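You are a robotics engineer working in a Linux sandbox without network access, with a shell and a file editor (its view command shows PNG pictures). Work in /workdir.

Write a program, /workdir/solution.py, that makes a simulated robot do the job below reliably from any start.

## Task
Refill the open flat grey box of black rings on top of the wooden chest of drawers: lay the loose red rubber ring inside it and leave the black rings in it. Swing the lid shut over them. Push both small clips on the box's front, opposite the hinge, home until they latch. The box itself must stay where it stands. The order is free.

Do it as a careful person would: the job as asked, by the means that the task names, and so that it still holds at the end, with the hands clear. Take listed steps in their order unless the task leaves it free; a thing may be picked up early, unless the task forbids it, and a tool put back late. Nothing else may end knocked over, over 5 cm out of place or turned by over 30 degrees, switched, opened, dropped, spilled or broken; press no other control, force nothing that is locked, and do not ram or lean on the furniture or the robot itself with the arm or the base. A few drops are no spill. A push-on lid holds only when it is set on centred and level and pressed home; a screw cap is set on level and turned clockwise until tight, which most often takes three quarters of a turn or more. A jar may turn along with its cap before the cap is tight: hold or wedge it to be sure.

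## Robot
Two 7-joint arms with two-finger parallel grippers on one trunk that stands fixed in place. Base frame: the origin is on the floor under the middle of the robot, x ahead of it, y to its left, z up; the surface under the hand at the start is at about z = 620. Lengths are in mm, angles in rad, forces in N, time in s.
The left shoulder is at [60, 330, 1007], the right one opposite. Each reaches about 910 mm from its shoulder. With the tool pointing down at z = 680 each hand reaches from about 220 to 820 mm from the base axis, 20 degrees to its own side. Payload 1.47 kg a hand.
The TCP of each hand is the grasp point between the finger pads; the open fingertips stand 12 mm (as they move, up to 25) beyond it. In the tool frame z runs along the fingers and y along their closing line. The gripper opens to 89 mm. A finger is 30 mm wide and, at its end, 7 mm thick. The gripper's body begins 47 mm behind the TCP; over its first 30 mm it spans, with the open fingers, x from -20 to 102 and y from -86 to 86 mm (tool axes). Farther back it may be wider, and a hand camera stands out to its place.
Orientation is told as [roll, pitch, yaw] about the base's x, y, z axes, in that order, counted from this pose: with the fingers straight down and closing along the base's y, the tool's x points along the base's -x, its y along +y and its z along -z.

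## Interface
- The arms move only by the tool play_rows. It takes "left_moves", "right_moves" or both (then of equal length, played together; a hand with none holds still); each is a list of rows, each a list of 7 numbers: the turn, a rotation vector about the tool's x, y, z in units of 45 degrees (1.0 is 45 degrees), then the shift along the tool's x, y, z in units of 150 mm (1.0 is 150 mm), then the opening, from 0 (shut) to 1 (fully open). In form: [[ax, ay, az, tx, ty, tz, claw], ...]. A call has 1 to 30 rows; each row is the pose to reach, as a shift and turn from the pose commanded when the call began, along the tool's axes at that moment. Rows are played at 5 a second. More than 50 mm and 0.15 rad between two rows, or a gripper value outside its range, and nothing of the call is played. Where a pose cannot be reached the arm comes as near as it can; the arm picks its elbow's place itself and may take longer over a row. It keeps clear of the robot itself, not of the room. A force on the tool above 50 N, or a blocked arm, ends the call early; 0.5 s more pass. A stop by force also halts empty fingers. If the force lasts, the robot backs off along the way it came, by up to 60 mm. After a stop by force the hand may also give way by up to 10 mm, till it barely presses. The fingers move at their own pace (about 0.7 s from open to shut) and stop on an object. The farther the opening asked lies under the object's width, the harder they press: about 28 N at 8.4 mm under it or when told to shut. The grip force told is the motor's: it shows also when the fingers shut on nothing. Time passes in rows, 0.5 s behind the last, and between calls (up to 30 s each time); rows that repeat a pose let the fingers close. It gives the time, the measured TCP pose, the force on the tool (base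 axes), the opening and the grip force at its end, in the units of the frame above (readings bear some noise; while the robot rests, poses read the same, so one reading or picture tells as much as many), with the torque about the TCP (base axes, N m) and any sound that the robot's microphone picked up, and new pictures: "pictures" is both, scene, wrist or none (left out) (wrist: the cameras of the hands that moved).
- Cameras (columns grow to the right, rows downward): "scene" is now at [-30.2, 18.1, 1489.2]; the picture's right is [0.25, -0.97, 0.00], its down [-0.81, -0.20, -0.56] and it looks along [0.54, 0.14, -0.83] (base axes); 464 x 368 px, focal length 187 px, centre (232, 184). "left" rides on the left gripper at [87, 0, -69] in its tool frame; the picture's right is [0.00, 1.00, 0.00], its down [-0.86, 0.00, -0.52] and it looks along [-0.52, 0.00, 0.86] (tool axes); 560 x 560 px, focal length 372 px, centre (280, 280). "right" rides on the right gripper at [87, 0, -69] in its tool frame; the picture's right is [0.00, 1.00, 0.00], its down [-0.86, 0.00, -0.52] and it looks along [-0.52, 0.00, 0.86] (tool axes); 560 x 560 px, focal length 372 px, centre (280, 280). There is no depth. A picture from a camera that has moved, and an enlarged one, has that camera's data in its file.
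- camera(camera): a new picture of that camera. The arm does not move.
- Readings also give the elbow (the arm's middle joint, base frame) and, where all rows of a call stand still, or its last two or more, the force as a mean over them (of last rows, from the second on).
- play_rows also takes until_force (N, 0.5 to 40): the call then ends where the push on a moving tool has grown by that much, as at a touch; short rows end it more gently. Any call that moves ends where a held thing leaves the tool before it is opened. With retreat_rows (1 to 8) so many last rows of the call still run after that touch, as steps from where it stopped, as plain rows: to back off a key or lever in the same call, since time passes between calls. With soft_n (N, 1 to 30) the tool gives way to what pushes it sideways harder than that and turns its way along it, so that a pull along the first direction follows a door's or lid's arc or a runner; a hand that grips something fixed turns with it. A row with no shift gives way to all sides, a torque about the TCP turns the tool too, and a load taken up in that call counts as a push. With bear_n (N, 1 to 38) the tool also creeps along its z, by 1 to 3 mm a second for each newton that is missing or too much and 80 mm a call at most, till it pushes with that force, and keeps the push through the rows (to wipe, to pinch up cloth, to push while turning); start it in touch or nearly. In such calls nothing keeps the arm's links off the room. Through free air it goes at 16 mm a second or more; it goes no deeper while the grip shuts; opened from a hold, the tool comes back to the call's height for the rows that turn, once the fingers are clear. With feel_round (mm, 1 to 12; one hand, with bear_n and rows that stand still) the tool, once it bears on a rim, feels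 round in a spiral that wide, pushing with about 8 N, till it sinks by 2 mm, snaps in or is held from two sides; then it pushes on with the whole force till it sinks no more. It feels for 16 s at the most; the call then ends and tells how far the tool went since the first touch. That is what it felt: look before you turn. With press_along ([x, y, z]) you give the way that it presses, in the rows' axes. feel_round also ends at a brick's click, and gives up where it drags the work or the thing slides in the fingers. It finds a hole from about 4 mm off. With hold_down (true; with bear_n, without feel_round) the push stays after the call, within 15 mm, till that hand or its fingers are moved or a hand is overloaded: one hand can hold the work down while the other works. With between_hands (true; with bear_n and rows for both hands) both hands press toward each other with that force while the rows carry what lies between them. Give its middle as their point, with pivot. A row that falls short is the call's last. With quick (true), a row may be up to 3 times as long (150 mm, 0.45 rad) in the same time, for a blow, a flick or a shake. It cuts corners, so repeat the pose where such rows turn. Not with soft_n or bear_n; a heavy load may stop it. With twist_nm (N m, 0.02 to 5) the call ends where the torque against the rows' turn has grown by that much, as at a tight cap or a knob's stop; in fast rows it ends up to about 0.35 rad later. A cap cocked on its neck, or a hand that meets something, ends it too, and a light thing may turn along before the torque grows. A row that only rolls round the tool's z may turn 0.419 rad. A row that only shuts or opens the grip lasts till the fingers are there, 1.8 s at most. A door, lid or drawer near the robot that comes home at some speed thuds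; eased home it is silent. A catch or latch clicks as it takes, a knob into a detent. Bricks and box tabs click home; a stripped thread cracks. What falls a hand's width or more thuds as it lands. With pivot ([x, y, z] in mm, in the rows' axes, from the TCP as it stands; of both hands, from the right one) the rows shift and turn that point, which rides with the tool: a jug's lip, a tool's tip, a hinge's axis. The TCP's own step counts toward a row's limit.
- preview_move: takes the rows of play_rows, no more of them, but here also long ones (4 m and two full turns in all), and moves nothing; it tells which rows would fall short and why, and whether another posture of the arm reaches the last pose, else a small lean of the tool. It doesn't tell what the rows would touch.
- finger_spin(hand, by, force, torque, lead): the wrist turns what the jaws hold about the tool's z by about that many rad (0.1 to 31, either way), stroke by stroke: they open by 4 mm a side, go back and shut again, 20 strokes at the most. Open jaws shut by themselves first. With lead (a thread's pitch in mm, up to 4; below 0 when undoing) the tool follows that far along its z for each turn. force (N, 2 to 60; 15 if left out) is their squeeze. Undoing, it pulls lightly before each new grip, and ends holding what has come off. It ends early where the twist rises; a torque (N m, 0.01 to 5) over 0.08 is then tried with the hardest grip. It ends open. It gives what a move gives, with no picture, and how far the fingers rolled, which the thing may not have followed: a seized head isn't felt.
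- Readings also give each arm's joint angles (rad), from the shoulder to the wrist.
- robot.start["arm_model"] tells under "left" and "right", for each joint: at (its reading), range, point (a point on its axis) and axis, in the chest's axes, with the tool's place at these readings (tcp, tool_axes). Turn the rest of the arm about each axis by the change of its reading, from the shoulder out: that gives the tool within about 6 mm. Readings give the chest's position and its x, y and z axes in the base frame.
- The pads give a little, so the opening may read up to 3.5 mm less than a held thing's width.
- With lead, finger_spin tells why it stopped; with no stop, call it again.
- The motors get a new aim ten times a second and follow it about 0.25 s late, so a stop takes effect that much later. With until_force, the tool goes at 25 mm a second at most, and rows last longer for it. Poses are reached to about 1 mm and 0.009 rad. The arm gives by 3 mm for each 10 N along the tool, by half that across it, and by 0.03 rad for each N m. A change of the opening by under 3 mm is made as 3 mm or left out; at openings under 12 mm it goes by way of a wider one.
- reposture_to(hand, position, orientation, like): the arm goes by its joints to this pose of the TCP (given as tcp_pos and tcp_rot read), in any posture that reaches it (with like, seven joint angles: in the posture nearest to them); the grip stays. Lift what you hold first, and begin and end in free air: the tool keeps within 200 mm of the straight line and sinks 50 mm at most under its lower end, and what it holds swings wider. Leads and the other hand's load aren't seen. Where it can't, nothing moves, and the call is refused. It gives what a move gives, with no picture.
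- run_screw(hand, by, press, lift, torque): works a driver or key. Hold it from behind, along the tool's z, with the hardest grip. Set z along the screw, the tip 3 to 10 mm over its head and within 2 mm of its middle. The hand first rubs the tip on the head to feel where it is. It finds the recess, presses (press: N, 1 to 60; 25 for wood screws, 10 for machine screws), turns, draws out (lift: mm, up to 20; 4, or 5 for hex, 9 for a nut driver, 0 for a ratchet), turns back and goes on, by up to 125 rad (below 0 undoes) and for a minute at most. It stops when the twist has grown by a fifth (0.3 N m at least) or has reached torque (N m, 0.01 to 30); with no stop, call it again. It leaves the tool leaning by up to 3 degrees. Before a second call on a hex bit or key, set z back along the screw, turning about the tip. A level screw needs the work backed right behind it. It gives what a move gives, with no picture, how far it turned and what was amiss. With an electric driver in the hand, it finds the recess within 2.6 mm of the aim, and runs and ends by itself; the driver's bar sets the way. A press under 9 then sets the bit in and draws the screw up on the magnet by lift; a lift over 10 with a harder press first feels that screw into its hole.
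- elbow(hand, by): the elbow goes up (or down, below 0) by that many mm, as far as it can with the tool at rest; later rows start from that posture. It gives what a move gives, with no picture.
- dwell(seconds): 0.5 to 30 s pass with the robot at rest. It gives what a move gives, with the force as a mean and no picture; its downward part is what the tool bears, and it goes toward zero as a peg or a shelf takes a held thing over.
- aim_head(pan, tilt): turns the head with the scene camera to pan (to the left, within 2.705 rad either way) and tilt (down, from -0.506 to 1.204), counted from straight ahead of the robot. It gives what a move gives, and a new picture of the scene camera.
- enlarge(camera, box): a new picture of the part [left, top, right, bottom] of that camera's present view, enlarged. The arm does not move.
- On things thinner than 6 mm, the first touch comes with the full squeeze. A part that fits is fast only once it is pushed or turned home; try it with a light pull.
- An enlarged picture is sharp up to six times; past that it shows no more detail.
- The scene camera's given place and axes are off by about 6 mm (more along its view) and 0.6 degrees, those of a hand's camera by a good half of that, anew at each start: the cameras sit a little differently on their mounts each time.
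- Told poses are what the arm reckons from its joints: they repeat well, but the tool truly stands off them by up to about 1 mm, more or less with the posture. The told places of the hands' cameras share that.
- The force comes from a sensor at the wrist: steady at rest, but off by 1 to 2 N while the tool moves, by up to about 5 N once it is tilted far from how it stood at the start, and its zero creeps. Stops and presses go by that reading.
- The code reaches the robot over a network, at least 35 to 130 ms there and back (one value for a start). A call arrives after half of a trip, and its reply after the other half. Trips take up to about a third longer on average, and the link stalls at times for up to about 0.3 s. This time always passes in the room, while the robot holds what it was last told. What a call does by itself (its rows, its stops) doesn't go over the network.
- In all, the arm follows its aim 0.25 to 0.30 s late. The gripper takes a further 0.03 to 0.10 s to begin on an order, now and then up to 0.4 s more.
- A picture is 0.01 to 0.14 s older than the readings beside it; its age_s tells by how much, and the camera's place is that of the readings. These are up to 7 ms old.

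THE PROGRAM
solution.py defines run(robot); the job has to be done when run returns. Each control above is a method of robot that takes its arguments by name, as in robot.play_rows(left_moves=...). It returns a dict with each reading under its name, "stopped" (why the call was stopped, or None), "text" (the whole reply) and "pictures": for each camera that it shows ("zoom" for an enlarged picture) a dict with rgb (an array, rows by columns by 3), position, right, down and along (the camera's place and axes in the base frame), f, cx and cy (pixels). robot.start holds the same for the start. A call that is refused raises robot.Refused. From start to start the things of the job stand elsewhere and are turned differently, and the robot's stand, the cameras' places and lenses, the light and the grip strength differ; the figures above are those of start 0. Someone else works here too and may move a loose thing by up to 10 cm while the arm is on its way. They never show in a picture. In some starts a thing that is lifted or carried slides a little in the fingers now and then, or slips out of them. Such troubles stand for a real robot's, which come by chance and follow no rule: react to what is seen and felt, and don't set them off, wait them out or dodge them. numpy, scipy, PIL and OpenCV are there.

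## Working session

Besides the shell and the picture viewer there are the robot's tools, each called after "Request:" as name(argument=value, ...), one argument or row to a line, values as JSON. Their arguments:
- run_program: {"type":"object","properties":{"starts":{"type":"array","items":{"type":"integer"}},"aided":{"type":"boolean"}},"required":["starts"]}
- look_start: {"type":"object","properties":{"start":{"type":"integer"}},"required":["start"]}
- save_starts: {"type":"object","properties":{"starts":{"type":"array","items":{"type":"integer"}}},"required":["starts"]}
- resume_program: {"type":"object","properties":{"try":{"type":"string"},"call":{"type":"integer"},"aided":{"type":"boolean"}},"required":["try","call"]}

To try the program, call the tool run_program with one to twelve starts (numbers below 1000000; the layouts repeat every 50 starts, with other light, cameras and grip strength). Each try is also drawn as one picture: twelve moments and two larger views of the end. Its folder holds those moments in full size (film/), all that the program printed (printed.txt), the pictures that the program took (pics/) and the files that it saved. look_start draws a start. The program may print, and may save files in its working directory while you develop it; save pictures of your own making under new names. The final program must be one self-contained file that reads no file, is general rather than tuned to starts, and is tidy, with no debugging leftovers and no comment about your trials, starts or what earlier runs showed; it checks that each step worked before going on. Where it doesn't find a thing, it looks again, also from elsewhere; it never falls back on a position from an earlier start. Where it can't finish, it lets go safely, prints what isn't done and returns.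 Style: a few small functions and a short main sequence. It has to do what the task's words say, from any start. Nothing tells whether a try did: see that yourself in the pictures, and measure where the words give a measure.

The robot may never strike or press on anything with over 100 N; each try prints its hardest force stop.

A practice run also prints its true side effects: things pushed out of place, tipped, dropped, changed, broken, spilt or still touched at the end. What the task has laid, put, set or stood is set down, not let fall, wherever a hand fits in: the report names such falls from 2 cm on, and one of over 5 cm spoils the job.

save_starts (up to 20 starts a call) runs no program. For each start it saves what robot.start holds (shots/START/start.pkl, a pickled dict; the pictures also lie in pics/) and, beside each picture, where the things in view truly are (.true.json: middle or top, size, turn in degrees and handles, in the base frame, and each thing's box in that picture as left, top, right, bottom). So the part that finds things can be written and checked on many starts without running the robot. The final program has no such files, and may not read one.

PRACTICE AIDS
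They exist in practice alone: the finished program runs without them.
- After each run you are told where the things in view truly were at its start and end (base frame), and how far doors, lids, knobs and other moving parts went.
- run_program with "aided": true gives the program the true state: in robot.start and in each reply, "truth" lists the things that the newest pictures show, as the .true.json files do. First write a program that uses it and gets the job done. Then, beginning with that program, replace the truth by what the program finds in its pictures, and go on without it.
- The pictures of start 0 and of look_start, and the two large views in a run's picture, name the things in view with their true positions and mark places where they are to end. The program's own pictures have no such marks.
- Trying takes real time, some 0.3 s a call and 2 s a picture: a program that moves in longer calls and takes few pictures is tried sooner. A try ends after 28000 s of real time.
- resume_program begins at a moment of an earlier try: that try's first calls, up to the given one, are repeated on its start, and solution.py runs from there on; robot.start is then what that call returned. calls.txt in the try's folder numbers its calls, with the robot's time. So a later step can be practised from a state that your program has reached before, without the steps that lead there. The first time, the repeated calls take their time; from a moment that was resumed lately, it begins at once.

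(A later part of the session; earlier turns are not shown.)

Request:
run_program(
  starts=[0,10,15,20,23,25,27,28],
  aided=true,
)

```text
start 0: the program ran to its end; ended at 240 s after 125 calls; force stops 0; side effects: seal box was pushed out of place; picture: runs/013_start0/film.png
truly, at the start (base frame, mm): silicone seal middle [292.0, -11.0, 623.0], turned 85.0 degrees; seal box middle [682.0, 183.0, 640.0], turned -114.0 degrees; seal box lid middle [876.0, 96.0, 812.0], turned to 102.1 degrees (shut 0.0, open 110.0); seal box left clip middle [548.0, 308.0, 664.0], turned to 30.0 degrees (shut 0.0, open 80.0); seal box right clip middle [499.0, 199.0, 664.0], turned to 30.0 degrees (shut 0.0, open 80.0); cap middle [388.0, -220.0, 749.0], turned 140.0 degrees
truly, at the end (base frame, mm): silicone seal middle [731.0, 142.0, 626.0], turned 79.0 degrees; seal box middle [739.0, 169.0, 640.0], turned -110.0 degrees; seal box lid middle [739.0, 169.0, 681.0], turned to -0.0 degrees (shut 0.0, open 110.0); seal box left clip middle [596.0, 284.0, 664.0], turned to 30.2 degrees (shut 0.0, open 80.0); seal box right clip middle [565.0, 168.0, 668.0], turned to 6.0 degrees (shut 0.0, open 80.0); cap middle [328.0, -350.0, 749.0], turned 90.0 degrees; cap middle [388.0, -220.0, 749.0], turned 140.0 degrees; sample bottle middle [328.0, -350.0, 688.0], turned 90.0 degrees; ear defenders middle [388.0, 350.0, 661.0], turned 160.0 degrees
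truly, parts that move: seal box lid turns from 0 (shut) to 110 (open) degrees: 102.1 at the start, -0 to 102.1 on the way, -0 at the end; seal box left clip turns from 0 (shut) to 80 (open) degrees: 30 at the start, 30 to 30.2 on the way, 30.2 at the end; seal box right clip turns from 0 (shut) to 80 (open) degrees: 30 at the start, 5.8 to 30.1 on the way, 6 at the end; top sheet stock chest drawer slides from 0 (shut) to 613 (open) mm: 0 at the start, 0 to 0 on the way, 0 at the end; second sheet stock chest drawer slides from 0 (shut) to 613 (open) mm: 0 at the start, 0 to 0 on the way, 0 at the end; third sheet stock chest drawer slides from 0 (shut) to 613 (open) mm: 0 at the start, 0 to 0 on the way, 0 at the end; counting scale pan slides from -3 (shut) to 14 (open) mm: 0 at the start, 0 to 0 on the way, 0 at the end; bearing packer lid turns from 0 (shut) to 100 (open) degrees: -0 at the start, -0 to -0 on the way, -0 at the end
 [ 0.2  0.6  0.1  2.1 -0.2  0.5  1.6]  stops so far: 3
 215.8 l play<shift<push_clip<latch               tip [541. 179.  51.] F [ 0.  -0.3 -0.7] w 0.0/22.6 q [ 0.2  0.6  0.1  2.1 -0.2  0.5  1.6]  stops so far: 3
 216.9 l play<shift<push_clip<latch               tip [541. 178.  50.] F [-2.3  0.9  0.6] w 0.0/23.4 q [ 0.2  0.6  0.1  2.1 -0.2  0.5  1.6]  stops so far: 3
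 217.9 l play<shift<push_clip<latch               tip [543. 177.  51.] F [-2.5  0.6  1. ] w 0.0/23.0 q [ 0.2  0.6  0.1  2.1 -0.2  0.5  1.6]  stops so far: 3
 219.0 l play<shift<push_clip<latch               tip [545. 176.  50.] F [-2.8  0.3  0.8] w 0.0/22.6 q [ 0.2  0.6  0.1  2.1 -0.2  0.5  1.6]  stops so far: 3
 220.0 l play<shift<push_clip<latch               tip [547. 176.  51.] F [-2.6  0.2  0.7] w 0.0/22.6 q [ 0.2  0.6  0.1  2.1 -0.2  0.5  1.6]  stops so far: 3
 221.1 l play<shift<push_clip<latch               tip [549. 175.  51.] F [-2.6  0.2  0.7] w 0.0/22.5 q [ 0.2  0.6  0.1  2.  -0.2  0.5  1.6]  stops so far: 3
  push False -2.5 -158.6 holder [-0.2  0.3  0.2]
 222.5 l play<shift<push_clip<latch               tip [517. 187.  50.] F [-0.3 -0.1 -0.5] w 0.0/22.5 q [ 0.2  0.6  0.1  2.2 -0.2  0.4  1.6]  stops so far: 3
 224.4 l play<shift<rise<push_clip                tip [517. 187. 220.] F [-0.1 -0.1 -0.5] w 0.0/22.7 q [ 0.1  0.2  0.2  2.2 -0.   0.8  1.5]  stops so far: 3
 225.6 r play<shift<latch<run                     tip [694. 128.  87.] F [-0.1  0.4  0.3] w 0.0/22.9 q [ 0.6  1.1 -0.   1.3 -0.   0.2  0. ]  stops so far: 3
 227.7 r play<shift<rise<latch                    tip [694. 128. 311.] F [-0.1  0.4  0.2] w 0.0/22.5 q [ 0.6  0.7  0.   1.3 -0.   0.6  0. ]  stops so far: 3
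 230.1 l play<travel<latch<run                    tip [511. 414. 310.] F [ 0.2 -0.4 -0.3] w 0.0/22.8 q [-0.1 -0.  -0.1  2.1 -0.   1.1  1. ]  stops so far: 3
 231.8 r play<travel<look_down<search             tip [687. 149. 308.] F [0.2 0.1 0.1] w 88.9/0.0 q [ 0.6  0.9  0.   1.  -0.   0.9  0. ]  stops so far: 3
  cam [-3.8  2.3  1.3] 0.81
  spot [720. 180.] -21 0.79
  fit [740. 170.] -19.38 0.115 dark 0.0
  clip -60.0 -0.84
Stopped: the clip doesn't latch. Not done: latch the right clip, latch the left clip.
 236.9 r play<travel<park<run                     tip [ 361. -401.  449.] F [0.5 0.3 0.4] w 88.9/0.1 q [ 0.1 -0.6 -0.2  2.2 -0.1  1.5  0.1]  stops so far: 3
 240.1 l play<travel<park<run                     tip [360. 399. 450.] F [ 0.2 -0.4 -0.3] w 0.0/22.6 q [-0.1 -0.6 -0.1  2.2 -0.1  1.5  0.1]  stops so far: 3

start 10: the program ran to its end; ended at 189 s after 91 calls; force stops 0; side effects: none; picture: runs/013_start10/film.png
truly, at the start (base frame, mm): silicone seal middle [314.0, -374.0, 623.0], turned 147.0 degrees; seal box middle [647.0, -64.0, 640.0], turned -121.0 degrees; seal box lid middle [847.0, -183.0, 803.0], turned to 110.0 degrees (shut 0.0, open 110.0); seal box left clip middle [528.0, 76.0, 664.0], turned to 30.0 degrees (shut 0.0, open 80.0); seal box right clip middle [467.0, -27.0, 664.0], turned to 30.0 degrees (shut 0.0, open 80.0)
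truly, at the end (base frame, mm): seal box middle [651.0, -60.0, 640.0], turned -121.0 degrees; seal box lid middle [651.0, -60.0, 681.0], turned to -0.0 degrees (shut 0.0, open 110.0); seal box left clip middle [544.0, 74.0, 668.0], turned to 0.0 degrees (shut 0.0, open 80.0); seal box right clip middle [482.0, -29.0, 668.0], turned to 0.0 degrees (shut 0.0, open 80.0); cap middle [390.0, -461.0, 749.0], turned 90.0 degrees; cap middle [450.0, -331.0, 749.0], turned 140.0 degrees; sample bottle middle [390.0, -461.0, 688.0], turned 90.0 degrees; reagent bottle middle [450.0, -331.0, 688.0], turned 140.0 degrees
truly, parts that move: seal box lid turns from 0 (shut) to 110 (open) degrees: 110 at the start, -0 to 110 on the way, -0 at the end; seal box left clip turns from 0 (shut) to 80 (open) degrees: 30 at the start, -0 to 30.1 on the way, 0 at the end; seal box right clip turns from 0 (shut) to 80 (open) degrees: 30 at the start, -0 to 30.1 on the way, 0 at the end; top sheet stock chest drawer slides from 0 (shut) to 613 (open) mm: 0 at the start, 0 to 0 on the way, 0 at the end; second sheet stock chest drawer slides from 0 (shut) to 613 (open) mm: 0 at the start, 0 to 0 on the way, 0 at the end; third sheet stock chest drawer slides from 0 (shut) to 613 (open) mm: 0 at the start, 0 to 0 on the way, 0 at the end; counting scale pan slides from -3 (shut) to 14 (open) mm: 0 at the start, 0 to 0 on the way, 0 at the end
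p [498.  98.  52.] F [-0.1  0.   0.1] w 0.0/20.2 q [ 0.3  0.6  0.2  2.1 -0.3  0.4  1.7] 
 168.1 l play<push_clip<latch<run                 tip [524.  82.  51.] F [-0.9  0.9  0.1] w 0.0/20.5 q [ 0.3  0.7  0.2  2.  -0.3  0.5  1.7] stopped in row 10 (left hand): the force on the tool changed by as much as was asked; the commanded pose now l
 169.1 l play<shift<push_clip<latch               tip [524.  82.  51.] F [-3.3  1.5  1.8] w 0.0/19.9 q [ 0.3  0.7  0.2  2.  -0.3  0.5  1.7] 
 170.1 l play<shift<push_clip<latch               tip [524.  82.  51.] F [-6.1  3.3  2.8] w 0.0/20.0 q [ 0.3  0.7  0.2  2.  -0.3  0.5  1.7] 
 171.0 l play<shift<push_clip<latch               tip [524.  82.  51.] F [-8.7  5.6  4.7] w 0.0/20.2 q [ 0.3  0.7  0.2  2.  -0.3  0.5  1.7] 
 172.0 l play<shift<push_clip<latch               tip [524.  82.  51.] F [-12.    6.3   6.4] w 0.0/20.0 q [ 0.3  0.7  0.2  2.  -0.3  0.5  1.7] 
 173.0 l play<shift<push_clip<latch               tip [527.  81.  51.] F [-12.9   7.3   8.5] w 0.0/20.4 q [ 0.3  0.7  0.2  2.  -0.3  0.5  1.7] 
 173.9 l play<shift<push_clip<latch               tip [528.  80.  51.] F [-14.7   8.3   9.5] w 0.0/19.8 q [ 0.3  0.7  0.2  2.  -0.3  0.5  1.7]  heard: click
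  push True -16.9 -176.6 holder [ 4.8 -5.3 34.8]
 175.4 l play<shift<push_clip<latch               tip [504.  94.  51.] F [ 0.2  0.  -0.2] w 0.0/20.2 q [ 0.3  0.6  0.2  2.1 -0.3  0.5  1.7] 
 177.1 l play<shift<rise<push_clip                tip [504.  94. 220.] F [ 0.   0.1 -0.1] w 0.0/20.2 q [ 0.2  0.2  0.3  2.1 -0.1  0.8  1.6] 
 178.3 r play<shift<latch<run                     tip [665.   2.  73.] F [-9.9 -6.8 24.8] w 0.0/19.2 q [ 0.5  0.9  0.   1.8 -0.1 -0.   0.1] 
 180.3 r play<shift<rise<latch                    tip [665.   2. 292.] F [-0.3 -0.9 -0.1] w 0.0/20.7 q [ 0.4  0.4  0.1  1.8 -0.1  0.4  0. ] 
 181.8 l play<travel<latch<run                    tip [485. 210. 309.] F [ 0.3  0.3 -0.1] w 0.0/19.7 q [ 0.1 -0.1  0.2  2.2  0.   1.1  1.3] 
 183.4 r play<travel<look_down<search             tip [612. -77. 309.] F [-0.1 -0.8 -0.1] w 88.7/0.1 q [ 0.4  0.2  0.1  2.  -0.   0.5  0. ] 
  cam [-7.7 -5.6  7.7] 0.74
  spot [630. -55.] -31 0.76
  fit [652.3 -59.3] -30.66 0.127 dark 0.0
  clip 60.0 -1.0
 186.8 r play<travel<park<run                     tip [ 361. -401.  451.] F [0.4 0.  0.4] w 88.7/0.1 q [ 0.  -0.6 -0.2  2.2 -0.1  1.5  0.1] 
 189.2 l play<travel<park<run                     tip [360. 400. 450.] F [ 0.3  0.  -0.3] w 0.0/19.9 q [ 0.  -0.6 -0.2  2.2 -0.1  1.5  0.1]

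start 15: the program ran to its end; ended at 317 s after 145 calls; force stops 0; side effects: bank b stock was dropped, not set down; picture: runs/013_start15/film.png
truly, at the start (base frame, mm): silicone seal middle [648.0, -307.0, 623.0], turned 93.0 degrees; seal box middle [647.0, -68.0, 640.0], turned -121.0 degrees; seal box lid middle [847.0, -187.0, 803.0], turned to 110.0 degrees (shut 0.0, open 110.0); seal box left clip middle [528.0, 72.0, 664.0], turned to 30.0 degrees (shut 0.0, open 80.0); seal box right clip middle [467.0, -31.0, 664.0], turned to 30.0 degrees (shut 0.0, open 80.0); cap middle [450.0, -335.0, 749.0], turned 140.0 degrees
truly, at the end (base frame, mm): silicone seal middle [640.0, -91.0, 626.0], turned -101.0 degrees; seal box middle [650.0, -65.0, 640.0], turned -121.0 degrees; seal box lid middle [650.0, -65.0, 681.0], turned to -0.0 degrees (shut 0.0, open 110.0); seal box left clip middle [544.0, 69.0, 668.0], turned to 0.0 degrees (shut 0.0, open 80.0); seal box right clip middle [482.0, -34.0, 668.0], turned to 0.0 degrees (shut 0.0, open 80.0); cap middle [390.0, -465.0, 749.0], turned 90.0 degrees; cap middle [450.0, -335.0, 749.0], turned 140.0 degrees; sample bottle middle [390.0, -465.0, 688.0], turned 90.0 degrees; reagent bottle middle [450.0, -335.0, 688.0], turned 140.0 degrees
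truly, parts that move: seal box lid turns from 0 (shut) to 110 (open) degrees: 110 at the start, -0 to 110 on the way, -0 at the end; seal box left clip turns from 0 (shut) to 80 (open) degrees: 30 at the start, -0 to 30.1 on the way, 0 at the end; seal box right clip turns from 0 (shut) to 80 (open) degrees: 30 at the start, -0 to 30.1 on the way, 0 at the end; top sheet stock chest drawer slides from 0 (shut) to 613 (open) mm: 0 at the start, 0 to 0 on the way, 0 at the end; second sheet stock chest drawer slides from 0 (shut) to 613 (open) mm: 0 at the start, 0 to 0 on the way, 0 at the end; third sheet stock chest drawer slides from 0 (shut) to 613 (open) mm: 0 at the start, 0 to 0 on the way, 0 at the end; counting scale pan slides from -3 (shut) to 14 (open) mm: 0 at the start, 0 to 0 on the way, 0 at the end; battery charger switch turns from 0 (shut) to 90 (open) degrees: 0 at the start, 0 to 0 on the way, 0 at the end
    tip [487.  98. 220.] F [ 0.  -0.1  0.5] w 0.0/22.9 q [ 0.2  0.2  0.3  2.1 -0.1  0.8  1.6] 
 289.4 l play<push_clip<latch<run                 tip [497.  95. 119.] F [-0.2 -0.2  0.2] w 0.0/22.7 q [ 0.2  0.4  0.3  2.1 -0.2  0.6  1.7] 
 293.0 l play<push_clip<latch<run                 tip [498.  91.  52.] F [ 0.1 -0.2  0.2] w 0.0/22.2 q [ 0.3  0.6  0.2  2.1 -0.3  0.5  1.7] 
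 295.7 l play<push_clip<latch<run                 tip [524.  77.  51.] F [-1.   0.6  0.3] w 0.0/22.3 q [ 0.3  0.7  0.2  2.  -0.3  0.5  1.7] stopped in row 10 (left hand): the force on the tool changed by as much as was asked; the commanded pose now l
 296.8 l play<shift<push_clip<latch               tip [524.  77.  51.] F [-3.1  2.2  1.2] w 0.0/22.8 q [ 0.3  0.7  0.2  2.  -0.3  0.5  1.7] 
 297.9 l play<shift<push_clip<latch               tip [524.  76.  51.] F [-6.8  4.1  3.5] w 0.0/22.4 q [ 0.3  0.7  0.2  2.  -0.3  0.5  1.7] 
 299.0 l play<shift<push_clip<latch               tip [526.  75.  51.] F [-8.2  5.1  5.6] w 0.0/22.3 q [ 0.3  0.7  0.2  2.  -0.3  0.5  1.7] 
 300.1 l play<shift<push_clip<latch               tip [527.  75.  52.] F [-8.7  5.4  6.2] w 0.0/22.7 q [ 0.3  0.7  0.2  1.9 -0.3  0.5  1.7]  heard: click
  push True -10.2 -178.3 holder [ 4.7 -3.5 34.7]
 301.5 l play<shift<push_clip<latch               tip [501.  91.  51.] F [ 0.2 -0.2  0.2] w 0.0/22.7 q [ 0.3  0.6  0.2  2.1 -0.3  0.5  1.7] 
 303.4 l play<shift<rise<push_clip                tip [501.  91. 220.] F [ 0.  -0.4  0.1] w 0.0/23.0 q [ 0.2  0.2  0.3  2.1 -0.1  0.8  1.6] 
 304.7 r play<shift<latch<run                     tip [666.  -5.  72.] F [-9.7 -5.3 23.6] w 0.0/21.4 q [ 0.5  0.9  0.   1.8 -0.1 -0.   0.1] 
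 306.8 r play<shift<rise<latch                    tip [667.  -6. 292.] F [ 0.3 -0.3 -0.4] w 0.0/23.1 q [ 0.4  0.4  0.1  1.8 -0.1  0.4  0.1] 
 308.4 l play<travel<latch<run                    tip [487. 204. 310.] F [ 0.1 -0.3  0.2] w 0.0/22.7 q [ 0.1 -0.1  0.2  2.2  0.   1.1  1.3] 
 310.1 r play<travel<look_down<search             tip [611. -86. 309.] F [ 0.4  0.1 -0.3] w 88.9/0.0 q [ 0.3  0.2  0.1  2.  -0.   0.5  0. ] 
  cam [ 1.8 -1.2  0.1] 0.72
  spot [640. -50.] -31 0.77
  fit [651.7 -66.9] -31.11 0.121 dark 0.0
  clip 60.0 -1.0
 313.7 r play<travel<park<run                     tip [ 361. -400.  450.] F [ 0.3  0.  -0.4] w 88.9/0.1 q [-0.  -0.6 -0.2  2.2 -0.1  1.5  0.1] 
 316.5 l play<travel<park<run                     tip [360. 399. 450.] F [-0.1 -0.4  0.4] w 0.0/23.1 q [ 0.  -0.6 -0.2  2.2 -0.1  1.5  0.1]

start 20: the program ran to its end; ended at 285 s after 149 calls; force stops 0; side effects: seal box was pushed out of place; picture: runs/013_start20/film.png
truly, at the start (base frame, mm): silicone seal middle [593.0, -382.0, 623.0], turned -56.0 degrees; seal box middle [697.0, -70.0, 640.0], turned -121.0 degrees; seal box lid middle [897.0, -189.0, 803.0], turned to 110.0 degrees (shut 0.0, open 110.0); seal box left clip middle [578.0, 70.0, 664.0], turned to 30.0 degrees (shut 0.0, open 80.0); seal box right clip middle [517.0, -33.0, 664.0], turned to 30.0 degrees (shut 0.0, open 80.0); cap middle [500.0, -337.0, 749.0], turned 140.0 degrees
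truly, at the end (base frame, mm): seal box middle [751.0, -108.0, 640.0], turned -126.0 degrees; seal box lid middle [751.0, -108.0, 681.0], turned to -0.0 degrees (shut 0.0, open 110.0); seal box left clip middle [654.0, 37.0, 668.0], turned to 6.0 degrees (shut 0.0, open 80.0); seal box right clip middle [586.0, -62.0, 668.0], turned to 0.0 degrees (shut 0.0, open 80.0); cap middle [440.0, -467.0, 749.0], turned 90.0 degrees; cap middle [500.0, -337.0, 749.0], turned 140.0 degrees; sample bottle middle [440.0, -467.0, 688.0], turned 90.0 degrees; reagent bottle middle [500.0, -337.0, 688.0], turned 140.0 degrees
truly, parts that move: seal box lid turns from 0 (shut) to 110 (open) degrees: 110 at the start, -0 to 110 on the way, -0 at the end; seal box left clip turns from 0 (shut) to 80 (open) degrees: 30 at the start, 5.6 to 30.1 on the way, 6 at the end; seal box right clip turns from 0 (shut) to 80 (open) degrees: 30 at the start, -0 to 30.1 on the way, 0 at the end; top sheet stock chest drawer slides from 0 (shut) to 613 (open) mm: 0 at the start, 0 to 0 on the way, 0 at the end; top cutter cabinet drawer slides from 0 (shut) to 315 (open) mm: 0 at the start, 0 to 0 on the way, 0 at the end; second sheet stock chest drawer slides from 0 (shut) to 613 (open) mm: 0 at the start, 0 to 0 on the way, 0 at the end; third sheet stock chest drawer slides from 0 (shut) to 613 (open) mm: 0 at the start, 0 to 0 on the way, 0 at the end; counting scale pan slides from -3 (shut) to 14 (open) mm: 0 at the start, 0 to 0 on the way, 0 at the end
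1.3] w 0.0/22.5 q [ 0.4  0.9  0.   1.5 -0.   0.8  1.5]  stops so far: 3
 261.7 l play<shift<push_clip<latch               tip [628.  48.  51.] F [-2.1  1.8  1.5] w 0.0/22.6 q [ 0.4  0.9  0.   1.4 -0.   0.8  1.5]  stops so far: 3
 262.8 l play<shift<push_clip<latch               tip [629.  47.  51.] F [-1.6  1.9  1.5] w 0.0/22.4 q [ 0.4  0.9  0.   1.4 -0.   0.8  1.5]  stops so far: 3
 263.9 l play<shift<push_clip<latch               tip [632.  45.  51.] F [-0.9  1.1  0.5] w 0.0/22.0 q [ 0.4  1.   0.   1.4 -0.   0.8  1.5]  stops so far: 3
 265.0 l play<shift<push_clip<latch               tip [633.  44.  52.] F [-2.1  1.5  1.4] w 0.0/22.1 q [ 0.4  1.   0.   1.4 -0.   0.8  1.5]  stops so far: 3
 266.1 l play<shift<push_clip<latch               tip [635.  43.  51.] F [-1.5  1.9  0.9] w 0.0/22.2 q [ 0.4  1.   0.   1.4 -0.   0.8  1.5]  stops so far: 3
 267.1 l play<shift<push_clip<latch               tip [636.  42.  51.] F [-1.3  1.5  1.6] w 0.0/22.4 q [ 0.4  1.   0.   1.4 -0.   0.8  1.5]  stops so far: 3
  push False -1.9 -159.6 holder [-0.3  0.2  0.8]
 268.6 l play<shift<push_clip<latch               tip [608.  61.  51.] F [0.3 0.  0.2] w 0.0/22.5 q [ 0.4  0.9  0.   1.6 -0.   0.7  1.4]  stops so far: 3
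 270.5 l play<shift<rise<push_clip                tip [608.  61. 221.] F [ 0.  -0.2  0.1] w 0.0/22.5 q [ 0.4  0.6  0.   1.6 -0.   1.   1.4]  stops so far: 3
 271.7 r play<shift<latch<run                     tip [768. -37.  88.] F [-0.1  0.5  0.5] w 0.0/22.2 q [ 0.4  1.   0.   1.4 -0.   0.2  0. ]  stops so far: 3
 274.6 r play<shift<rise<latch                    tip [768. -37. 309.] F [0.  0.4 0.7] w 0.0/22.9 q [ 0.4  0.7  0.   1.4 -0.   0.5  0. ]  stops so far: 3
 276.4 l play<travel<latch<run                    tip [588. 185. 310.] F [ 0.1 -0.3 -0.4] w 0.0/22.4 q [ 0.3  0.3 -0.   1.7  0.   1.1  1.2]  stops so far: 3
 278.1 r play<travel<look_down<search             tip [ 696. -111.  311.] F [0.  0.4 0.8] w 88.8/0.0 q [ 0.3  0.4  0.   1.7 -0.   0.6  0. ]  stops so far: 3
  cam [-4.9  2.3  4.5] 0.82
  spot [ 730. -105.] -34 0.77
  fit [ 750.9 -109.6] -35.83 0.112 dark 0.0
  clip 60.0 -0.95
Stopped: the clip doesn't latch. Not done: latch the left clip.
 281.9 r play<travel<park<run                     tip [ 361. -400.  451.] F [-0.1  0.2  0.3] w 88.8/0.1 q [ 0.  -0.6 -0.2  2.2 -0.1  1.5  0.1]  stops so far: 3
 285.1 l play<travel<park<run                     tip [358. 399. 450.] F [ 0.2 -0.4 -0.2] w 0.0/22.6 q [ 0.1 -0.6 -0.2  2.2 -0.1  1.5  0.2]  stops so far: 3

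start 23: the program ran to its end; ended at 230 s after 122 calls; force stops 0; side effects: none; picture: runs/013_start23/film.png
truly, at the start (base frame, mm): silicone seal middle [337.0, 6.0, 623.0], turned 91.0 degrees; seal box middle [697.0, 12.0, 640.0], turned -121.0 degrees; seal box lid middle [897.0, -107.0, 803.0], turned to 110.0 degrees (shut 0.0, open 110.0); seal box left clip middle [578.0, 152.0, 664.0], turned to 30.0 degrees (shut 0.0, open 80.0); seal box right clip middle [517.0, 49.0, 664.0], turned to 30.0 degrees (shut 0.0, open 80.0); cap middle [500.0, -255.0, 749.0], turned 140.0 degrees
truly, at the end (base frame, mm): silicone seal middle [725.0, -19.0, 626.0], turned 52.0 degrees; seal box middle [736.0, 9.0, 640.0], turned -123.0 degrees; seal box lid middle [736.0, 9.0, 681.0], turned to -0.0 degrees (shut 0.0, open 110.0); seal box left clip middle [634.0, 146.0, 668.0], turned to 0.0 degrees (shut 0.0, open 80.0); seal box right clip middle [569.0, 45.0, 668.0], turned to 0.0 degrees (shut 0.0, open 80.0); cap middle [440.0, -385.0, 749.0], turned 90.0 degrees; cap middle [500.0, -255.0, 749.0], turned 140.0 degrees; sample bottle middle [440.0, -385.0, 688.0], turned 90.0 degrees
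truly, parts that move: seal box lid turns from 0 (shut) to 110 (open) degrees: 110 at the start, -0 to 110 on the way, -0 at the end; seal box left clip turns from 0 (shut) to 80 (open) degrees: 30 at the start, -0 to 30.1 on the way, 0 at the end; seal box right clip turns from 0 (shut) to 80 (open) degrees: 30 at the start, -0 to 30.1 on the way, 0 at the end; top sheet stock chest drawer slides from 0 (shut) to 613 (open) mm: 0 at the start, 0 to 0 on the way, 0 at the end; second sheet stock chest drawer slides from 0 (shut) to 613 (open) mm: 0 at the start, 0 to 0 on the way, 0 at the end; third sheet stock chest drawer slides from 0 (shut) to 613 (open) mm: 0 at the start, 0 to 0 on the way, 0 at the end; battery charger switch turns from 0 (shut) to 90 (open) degrees: 0 at the start, 0 to 0 on the way, 0 at the end
 [608. 150.  51.] F [-12.2   8.3   6.1] w 0.0/19.2 q [ 0.3  0.8  0.   1.8 -0.   0.6  1.3]  stops so far: 2
 207.9 l play<shift<push_clip<latch               tip [609. 150.  51.] F [-13.2   9.6   6.6] w 0.0/18.5 q [ 0.3  0.8  0.   1.7 -0.   0.6  1.3]  stops so far: 2
 208.9 l play<shift<push_clip<latch               tip [609. 150.  51.] F [-15.8  10.9   8.3] w 0.0/19.1 q [ 0.3  0.8  0.   1.7 -0.   0.6  1.3]  stops so far: 2
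 209.9 l play<shift<push_clip<latch               tip [612. 149.  51.] F [-13.9  10.7   7. ] w 0.0/18.7 q [ 0.3  0.8  0.   1.7 -0.   0.6  1.3]  stops so far: 2
 210.9 l play<shift<push_clip<latch               tip [612. 149.  51.] F [-16.8  12.    8.8] w 0.0/18.6 q [ 0.3  0.8  0.   1.7 -0.   0.6  1.3]  stops so far: 2
 211.8 l play<shift<push_clip<latch               tip [615. 147.  51.] F [-15.2  11.6   7.9] w 0.0/19.1 q [ 0.3  0.8  0.   1.7 -0.   0.6  1.3]  heard: click stops so far: 2
  push True -19.1 -168.8 holder [ 4.9 -4.9 34.4]
 213.2 l play<shift<push_clip<latch               tip [591. 158.  50.] F [ 0.2 -0.1 -0.3] w 0.0/19.0 q [ 0.3  0.7  0.   1.9 -0.   0.6  1.3]  stops so far: 2
 215.0 l play<shift<rise<push_clip                tip [591. 158. 221.] F [ 0.  -0.4 -0.6] w 0.0/19.1 q [ 0.3  0.4  0.   1.8 -0.   0.9  1.3]  stops so far: 2
 216.2 r play<shift<latch<run                     tip [754.  69.  74.] F [-8.5 -4.3 24.5] w 0.0/22.5 q [ 0.5  1.2  0.   1.1 -0.1  0.2  0. ]  stops so far: 2
 218.1 r play<shift<rise<latch                    tip [753.  68. 285.] F [-0.3  0.1 -0.3] w 0.0/20.3 q [ 0.5  0.8  0.1  1.2 -0.1  0.6  0. ]  stops so far: 2
 220.5 l play<travel<latch<run                    tip [570. 281. 309.] F [ 0.  -0.1 -0.4] w 0.0/19.5 q [ 0.1  0.2 -0.   1.9  0.   1.1  1.1]  stops so far: 2
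 221.6 r play<shift<rise<look_down                tip [754.  68. 311.] F [-0.2  0.  -0.3] w 0.0/20.5 q [ 0.5  0.8  0.1  1.1 -0.1  0.7  0. ]  stops so far: 2
 223.2 r play<travel<look_down<search             tip [685. -17. 309.] F [-0.1  0.  -0.3] w 88.9/0.1 q [ 0.4  0.5  0.   1.6 -0.   0.6  0. ]  stops so far: 2
  cam [ 0.6 -0.1  0.5] 0.65
  spot [720.  15.] -33 0.77
  fit [739.6   7.8] -33.21 0.113 dark 0.0
  clip 60.0 -1.0
 227.4 r play<travel<park<run                     tip [ 362. -401.  451.] F [ 0.3  0.  -0.4] w 88.9/0.0 q [ 0.  -0.6 -0.2  2.2 -0.1  1.5  0.1]  stops so far: 2
 229.8 l play<travel<park<run                     tip [359. 399. 450.] F [-0.4 -0.1 -0.2] w 0.0/19.1 q [ 0.1 -0.6 -0.2  2.2 -0.1  1.5  0.1]  stops so far: 2

start 25: the program ran to its end; ended at 183 s after 88 calls; force stops 0; side effects: none; picture: runs/013_start25/film.png
truly, at the start (base frame, mm): silicone seal middle [268.0, -96.0, 623.0], turned 91.0 degrees; seal box middle [647.0, -34.0, 640.0], turned -121.0 degrees; seal box lid middle [847.0, -153.0, 803.0], turned to 110.0 degrees (shut 0.0, open 110.0); seal box left clip middle [528.0, 106.0, 664.0], turned to 30.0 degrees (shut 0.0, open 80.0); seal box right clip middle [467.0, 3.0, 664.0], turned to 30.0 degrees (shut 0.0, open 80.0); cap middle [450.0, -301.0, 749.0], turned 140.0 degrees
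truly, at the end (base frame, mm): silicone seal middle [636.0, -58.0, 626.0], turned 61.0 degrees; seal box middle [650.0, -31.0, 640.0], turned -121.0 degrees; seal box lid middle [650.0, -31.0, 681.0], turned to -0.0 degrees (shut 0.0, open 110.0); seal box left clip middle [543.0, 103.0, 668.0], turned to 0.0 degrees (shut 0.0, open 80.0); seal box right clip middle [482.0, 0.0, 668.0], turned to 0.0 degrees (shut 0.0, open 80.0); cap middle [390.0, -431.0, 749.0], turned 90.0 degrees; cap middle [450.0, -301.0, 749.0], turned 140.0 degrees; sample bottle middle [390.0, -431.0, 688.0], turned 90.0 degrees; reagent bottle middle [450.0, -301.0, 688.0], turned 140.0 degrees
truly, parts that move: seal box lid turns from 0 (shut) to 110 (open) degrees: 110 at the start, -0 to 110 on the way, -0 at the end; seal box left clip turns from 0 (shut) to 80 (open) degrees: 30 at the start, -0 to 30.1 on the way, 0 at the end; seal box right clip turns from 0 (shut) to 80 (open) degrees: 30 at the start, -0 to 30.1 on the way, 0 at the end; top sheet stock chest drawer slides from 0 (shut) to 613 (open) mm: 0 at the start, 0 to 0 on the way, 0 at the end; second sheet stock chest drawer slides from 0 (shut) to 613 (open) mm: 0 at the start, 0 to 0 on the way, 0 at the end; third sheet stock chest drawer slides from 0 (shut) to 613 (open) mm: 0 at the start, 0 to 0 on the way, 0 at the end; counting scale pan slides from -3 (shut) to 14 (open) mm: 0 at the start, 0 to 0 on the way, 0 at the end; battery charger switch turns from 0 (shut) to 90 (open) degrees: 0 at the start, 0 to 0 on the way, 0 at the end
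 tip [496. 130.  51.] F [ 0.3  0.2 -0.1] w 0.0/21.9 q [ 0.1  0.6  0.3  2.2 -0.4  0.4  1.7] 
 161.9 l play<push_clip<latch<run                 tip [524. 112.  51.] F [-0.6  0.7 -0.1] w 0.0/22.0 q [ 0.1  0.7  0.3  2.  -0.4  0.5  1.7] stopped in row 11 (left hand): the force on the tool changed by as much as was asked; the commanded pose now l
 162.9 l play<shift<push_clip<latch               tip [524. 112.  51.] F [-3.   1.7  1.7] w 0.0/22.5 q [ 0.1  0.7  0.3  2.  -0.4  0.5  1.7] 
 163.9 l play<shift<push_clip<latch               tip [525. 112.  51.] F [-6.2  3.6  3.4] w 0.0/21.7 q [ 0.1  0.7  0.3  2.  -0.4  0.5  1.7] 
 164.9 l play<shift<push_clip<latch               tip [525. 112.  51.] F [-8.5  5.4  4.9] w 0.0/21.6 q [ 0.1  0.7  0.3  2.  -0.4  0.5  1.7] 
 165.9 l play<shift<push_clip<latch               tip [525. 112.  51.] F [-11.9   6.6   6.8] w 0.0/21.9 q [ 0.1  0.7  0.3  2.  -0.4  0.5  1.7] 
 166.9 l play<shift<push_clip<latch               tip [526. 111.  51.] F [-15.6   9.4  10.8] w 0.0/21.7 q [ 0.1  0.7  0.3  2.  -0.4  0.5  1.7] 
 167.9 l play<shift<push_clip<latch               tip [528. 110.  51.] F [-14.7   8.6  10. ] w 0.0/21.5 q [ 0.1  0.7  0.3  2.  -0.4  0.5  1.7]  heard: click
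  push True -17.0 -174.7 holder [ 5.8 -3.6 34.5]
 169.3 l play<shift<push_clip<latch               tip [504. 124.  50.] F [ 0.2  0.  -0.1] w 0.0/22.4 q [ 0.1  0.6  0.3  2.1 -0.4  0.4  1.7] 
 171.1 l play<shift<rise<push_clip                tip [505. 125. 221.] F [0.3 0.1 0. ] w 0.0/22.7 q [ 0.   0.2  0.4  2.1 -0.1  0.8  1.5] 
 172.3 r play<shift<latch<run                     tip [663.  32.  73.] F [-9.8 -6.6 25.5] w 0.0/21.9 q [ 0.5  0.9  0.   1.7 -0.1  0.   0.1] 
 174.3 r play<shift<rise<latch                    tip [663.  32. 292.] F [ 0.2 -0.2  0.8] w 0.0/23.1 q [ 0.4  0.5  0.1  1.7 -0.1  0.5  0.1] 
 175.8 l play<travel<latch<run                    tip [486. 241. 310.] F [ 0.4  0.1 -0.1] w 0.0/22.0 q [-0.1 -0.1  0.3  2.2  0.   1.1  1.2] 
 177.4 r play<travel<look_down<search             tip [610. -51. 309.] F [ 0.2 -0.1  0.7] w 88.8/0.1 q [ 0.4  0.2  0.1  2.  -0.1  0.5  0. ] 
  cam [-1.5  0.7  2.8] 0.67
  spot [630. -25.] -31 0.78
  fit [649.2 -30.3] -31.24 0.115 dark 0.0
  clip 60.0 -1.0
 180.9 r play<travel<park<run                     tip [ 360. -400.  450.] F [0.6 0.1 0.5] w 88.8/0.1 q [-0.  -0.6 -0.1  2.2 -0.1  1.5  0.1] 
 183.4 l play<travel<park<run                     tip [360. 399. 451.] F [ 0.4  0.2 -0.4] w 0.0/21.8 q [-0.2 -0.6 -0.   2.2 -0.   1.5  0. ]

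start 27: the program ran to its end; ended at 194 s after 91 calls; force stops 0; side effects: none; picture: runs/013_start27/film.png
truly, at the start (base frame, mm): silicone seal middle [320.0, -15.0, 623.0], turned -173.0 degrees; seal box middle [556.0, -50.0, 640.0], turned -120.0 degrees; seal box lid middle [758.0, -166.0, 803.0], turned to 110.0 degrees (shut 0.0, open 110.0); seal box left clip middle [436.0, 89.0, 664.0], turned to 30.0 degrees (shut 0.0, open 80.0); seal box right clip middle [376.0, -15.0, 664.0], turned to 30.0 degrees (shut 0.0, open 80.0)
truly, at the end (base frame, mm): silicone seal middle [541.0, -78.0, 626.0], turned 63.0 degrees; seal box middle [557.0, -48.0, 640.0], turned -120.0 degrees; seal box lid middle [557.0, -48.0, 681.0], turned to -0.0 degrees (shut 0.0, open 110.0); seal box left clip middle [449.0, 85.0, 668.0], turned to 0.0 degrees (shut 0.0, open 80.0); seal box right clip middle [389.0, -19.0, 668.0], turned to 0.0 degrees (shut 0.0, open 80.0); cap middle [296.0, -450.0, 749.0], turned 90.0 degrees; cap middle [356.0, -320.0, 749.0], turned 140.0 degrees; sample bottle middle [296.0, -450.0, 688.0], turned 90.0 degrees; reagent bottle middle [356.0, -320.0, 688.0], turned 140.0 degrees
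truly, parts that move: seal box lid turns from 0 (shut) to 110 (open) degrees: 110 at the start, -0 to 110 on the way, -0 at the end; seal box left clip turns from 0 (shut) to 80 (open) degrees: 30 at the start, 0 to 30.1 on the way, 0 at the end; seal box right clip turns from 0 (shut) to 80 (open) degrees: 30 at the start, -0 to 30.1 on the way, 0 at the end; top sheet stock chest drawer slides from 0 (shut) to 613 (open) mm: 0 at the start, 0 to 0 on the way, 0 at the end; second sheet stock chest drawer slides from 0 (shut) to 613 (open) mm: 0 at the start, 0 to 0 on the way, 0 at the end; third sheet stock chest drawer slides from 0 (shut) to 613 (open) mm: 0 at the start, 0 to 0 on the way, 0 at the end; battery charger switch turns from 0 (shut) to 90 (open) degrees: 0 at the start, 0 to 0 on the way, 0 at the end; counting scale pan slides from -3 (shut) to 14 (open) mm: 0 at the start, 0 to 0 on the way, 0 at the end
431.  95.  51.] F [-0.1  1.1  0.1] w 0.0/23.1 q [ 0.1  0.5  0.4  2.3 -0.6  0.4  2. ] stopped in row 11 (left hand): the force on the tool changed by as much as was asked; the commanded pose now l
 170.1 l play<shift<push_clip<latch               tip [431.  95.  51.] F [-2.5  1.8  1.2] w 0.0/22.1 q [ 0.1  0.5  0.4  2.3 -0.6  0.4  2. ] 
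 171.2 l play<shift<push_clip<latch               tip [431.  95.  51.] F [-5.6  4.6  3.4] w 0.0/22.5 q [ 0.1  0.5  0.4  2.3 -0.6  0.4  2. ] 
 172.3 l play<shift<push_clip<latch               tip [431.  94.  51.] F [-9.5  6.8  6.8] w 0.0/22.5 q [ 0.1  0.5  0.4  2.3 -0.6  0.4  2. ] 
 173.3 l play<shift<push_clip<latch               tip [431.  94.  51.] F [-10.8   7.1   6.5] w 0.0/22.3 q [ 0.1  0.5  0.4  2.3 -0.6  0.4  2. ] 
 174.4 l play<shift<push_clip<latch               tip [432.  94.  51.] F [-13.4   9.7   8.7] w 0.0/22.3 q [ 0.1  0.5  0.4  2.3 -0.6  0.4  2. ] 
 175.5 l play<shift<push_clip<latch               tip [432.  94.  51.] F [-16.7  11.   10.9] w 0.0/22.5 q [ 0.1  0.5  0.4  2.3 -0.6  0.4  2. ] 
 176.6 l play<shift<push_clip<latch               tip [435.  92.  52.] F [-15.1  10.1  11.3] w 0.0/22.9 q [ 0.1  0.6  0.4  2.3 -0.6  0.4  2. ]  heard: click
  push True -18.1 -175.2 holder [ 5.7 -5.  35.3]
 178.2 l play<shift<push_clip<latch               tip [413. 105.  51.] F [ 0.8  0.1 -0.2] w 0.0/24.1 q [ 0.1  0.5  0.4  2.4 -0.6  0.3  2. ] 
 180.1 l play<shift<rise<push_clip                tip [412. 105. 220.] F [0.5 0.  0. ] w 0.0/22.4 q [-0.1 -0.   0.7  2.4  0.   0.8  1.6] 
 181.4 r play<shift<latch<run                     tip [570.  15.  73.] F [-10.4  -8.   23.4] w 0.0/22.1 q [ 0.6  0.7  0.1  2.   0.7 -0.2 -0.6] 
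 183.4 r play<shift<rise<latch                    tip [570.  15. 297.] F [-1.2 -1.7 -0.2] w 0.0/22.3 q [ 1.1  0.2 -0.5  2.1  0.3  0.4 -0.2] 
 185.2 l play<travel<latch<run                    tip [390. 222. 311.] F [ 1.1 -0.2  0. ] w 0.0/22.8 q [-0.2 -0.5  0.5  2.5  0.2  1.1  1.2] 
 186.9 r play<travel<look_down<search             tip [525. -76. 309.] F [-0.5 -1.5  0. ] w 88.9/0.1 q [ 1.1 -0.1 -0.6  2.3  0.2  0.5 -0.4] 
  cam [1.8 0.5 3.1] 0.82
  spot [545. -30.] -30 0.73
  fit [556.3 -46.9] -30.35 0.134 dark 0.0
  clip 60.0 -1.0
 190.7 r play<travel<park<run                     tip [ 360. -400.  449.] F [-0.2 -0.3  0.4] w 88.9/0.1 q [ 0.5 -0.7 -0.5  2.2 -0.3  1.6  0.3] 
 193.9 l play<travel<park<run                     tip [360. 399. 450.] F [ 0.4 -0.1  0. ] w 0.0/22.7 q [-0.2 -0.6 -0.   2.2 -0.   1.5  0. ]

start 28: the program ran to its end; ended at 194 s after 89 calls; force stops 0; side effects: none; picture: runs/013_start28/film.png
truly, at the start (base frame, mm): silicone seal middle [357.0, -364.0, 623.0], turned -78.0 degrees; seal box middle [647.0, -95.0, 640.0], turned -121.0 degrees; seal box lid middle [847.0, -214.0, 803.0], turned to 110.0 degrees (shut 0.0, open 110.0); seal box left clip middle [528.0, 45.0, 664.0], turned to 30.0 degrees (shut 0.0, open 80.0); seal box right clip middle [467.0, -58.0, 664.0], turned to 30.0 degrees (shut 0.0, open 80.0)
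truly, at the end (base frame, mm): seal box middle [649.0, -93.0, 640.0], turned -121.0 degrees; seal box lid middle [649.0, -93.0, 681.0], turned to -0.0 degrees (shut 0.0, open 110.0); seal box left clip middle [542.0, 40.0, 668.0], turned to 0.0 degrees (shut 0.0, open 80.0); seal box right clip middle [481.0, -63.0, 668.0], turned to 0.0 degrees (shut 0.0, open 80.0); cap middle [390.0, -492.0, 749.0], turned 90.0 degrees; cap middle [450.0, -362.0, 749.0], turned 140.0 degrees; sample bottle middle [390.0, -492.0, 688.0], turned 90.0 degrees; reagent bottle middle [450.0, -362.0, 688.0], turned 140.0 degrees
truly, parts that move: seal box lid turns from 0 (shut) to 110 (open) degrees: 110 at the start, -0 to 110 on the way, -0 at the end; seal box left clip turns from 0 (shut) to 80 (open) degrees: 30 at the start, 0 to 30.1 on the way, 0 at the end; seal box right clip turns from 0 (shut) to 80 (open) degrees: 30 at the start, -0 to 30.1 on the way, 0 at the end; top sheet stock chest drawer slides from 0 (shut) to 613 (open) mm: 0 at the start, 0 to 0 on the way, 0 at the end; second sheet stock chest drawer slides from 0 (shut) to 613 (open) mm: 0 at the start, 0 to 0 on the way, 0 at the end; third sheet stock chest drawer slides from 0 (shut) to 613 (open) mm: 0 at the start, 0 to 0 on the way, 0 at the end; counting scale pan slides from -3 (shut) to 14 (open) mm: 0 at the start, 0 to 0 on the way, 0 at the end
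 tip [482.  73. 221.] F [0. 0. 0.] w 0.0/22.0 q [-0.   0.3  0.6  2.1 -0.2  0.8  1.7] 
 166.9 l play<push_clip<latch<run                 tip [492.  68. 120.] F [-0.6 -0.2 -0.1] w 0.0/22.0 q [ 0.1  0.5  0.5  2.1 -0.4  0.6  1.8] 
 170.5 l play<push_clip<latch<run                 tip [495.  66.  51.] F [-0.2  0.4  0.1] w 0.0/22.0 q [ 0.1  0.7  0.4  2.1 -0.5  0.5  1.9] 
 173.4 l play<push_clip<latch<run                 tip [522.  49.  51.] F [-0.6  1.  -0.5] w 0.0/21.8 q [ 0.2  0.7  0.4  1.9 -0.5  0.6  1.9] stopped in row 11 (left hand): the force on the tool changed by as much as was asked; the commanded pose now l
 174.5 l play<shift<push_clip<latch               tip [523.  49.  52.] F [-4.4  2.4  1.5] w 0.0/21.8 q [ 0.2  0.7  0.4  1.9 -0.5  0.6  1.9] 
 175.5 l play<shift<push_clip<latch               tip [523.  48.  52.] F [-6.8  4.5  2.8] w 0.0/22.0 q [ 0.2  0.7  0.4  1.9 -0.5  0.6  1.9] 
 176.6 l play<shift<push_clip<latch               tip [524.  48.  52.] F [-10.1   6.8   6.3] w 0.0/21.8 q [ 0.2  0.7  0.4  1.9 -0.5  0.6  1.9] 
 177.6 l play<shift<push_clip<latch               tip [526.  47.  52.] F [-8.6  5.8  5.9] w 0.0/22.3 q [ 0.2  0.8  0.4  1.9 -0.5  0.6  1.9]  heard: click
  push True -10.4 -173.8 holder [ 4.1 -3.  34.6]
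 179.0 l play<shift<push_clip<latch               tip [499.  63.  51.] F [ 0.2  0.  -0.1] w 0.0/22.4 q [ 0.2  0.7  0.4  2.  -0.5  0.5  1.9] 
 180.9 l play<shift<rise<push_clip                tip [499.  62. 219.] F [ 0.3  0.1 -0.4] w 0.0/22.2 q [ 0.   0.3  0.5  2.  -0.2  0.9  1.7] 
 182.1 r play<shift<latch<run                     tip [662. -30.  73.] F [-11.2  -5.   25. ] w 0.0/22.0 q [ 0.4  0.8  0.   1.8 -0.1 -0.   0.1] 
 184.1 r play<shift<rise<latch                    tip [662. -31. 293.] F [-0.3  0.   0.1] w 0.0/22.0 q [ 0.4  0.4  0.1  1.8 -0.1  0.4  0.1] 
 185.8 l play<travel<latch<run                    tip [482. 180. 310.] F [ 0.2  0.  -0.4] w 0.0/22.2 q [-0.1 -0.1  0.5  2.1  0.   1.1  1.4] 
 187.4 r play<travel<look_down<search             tip [ 607. -108.  309.] F [ 0.   0.2 -0.1] w 88.7/0.1 q [ 0.3  0.1  0.1  2.1 -0.   0.5  0. ] 
  cam [-2.7  3.8  2.8] 0.74
  spot [630. -80.] -34 0.75
  fit [647.9 -91.6] -30.67 0.124 dark 0.0
  clip 60.0 -1.0
 190.9 r play<travel<park<run                     tip [ 361. -401.  451.] F [-0.2  0.2 -0.1] w 88.7/0.0 q [-0.  -0.6 -0.1  2.2 -0.1  1.5  0.1] 
 193.6 l play<travel<park<run                     tip [360. 400. 450.] F [ 0.2  0.  -0.2] w 0.0/21.5 q [-0.2 -0.6 -0.   2.2 -0.   1.5  0. ]
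```

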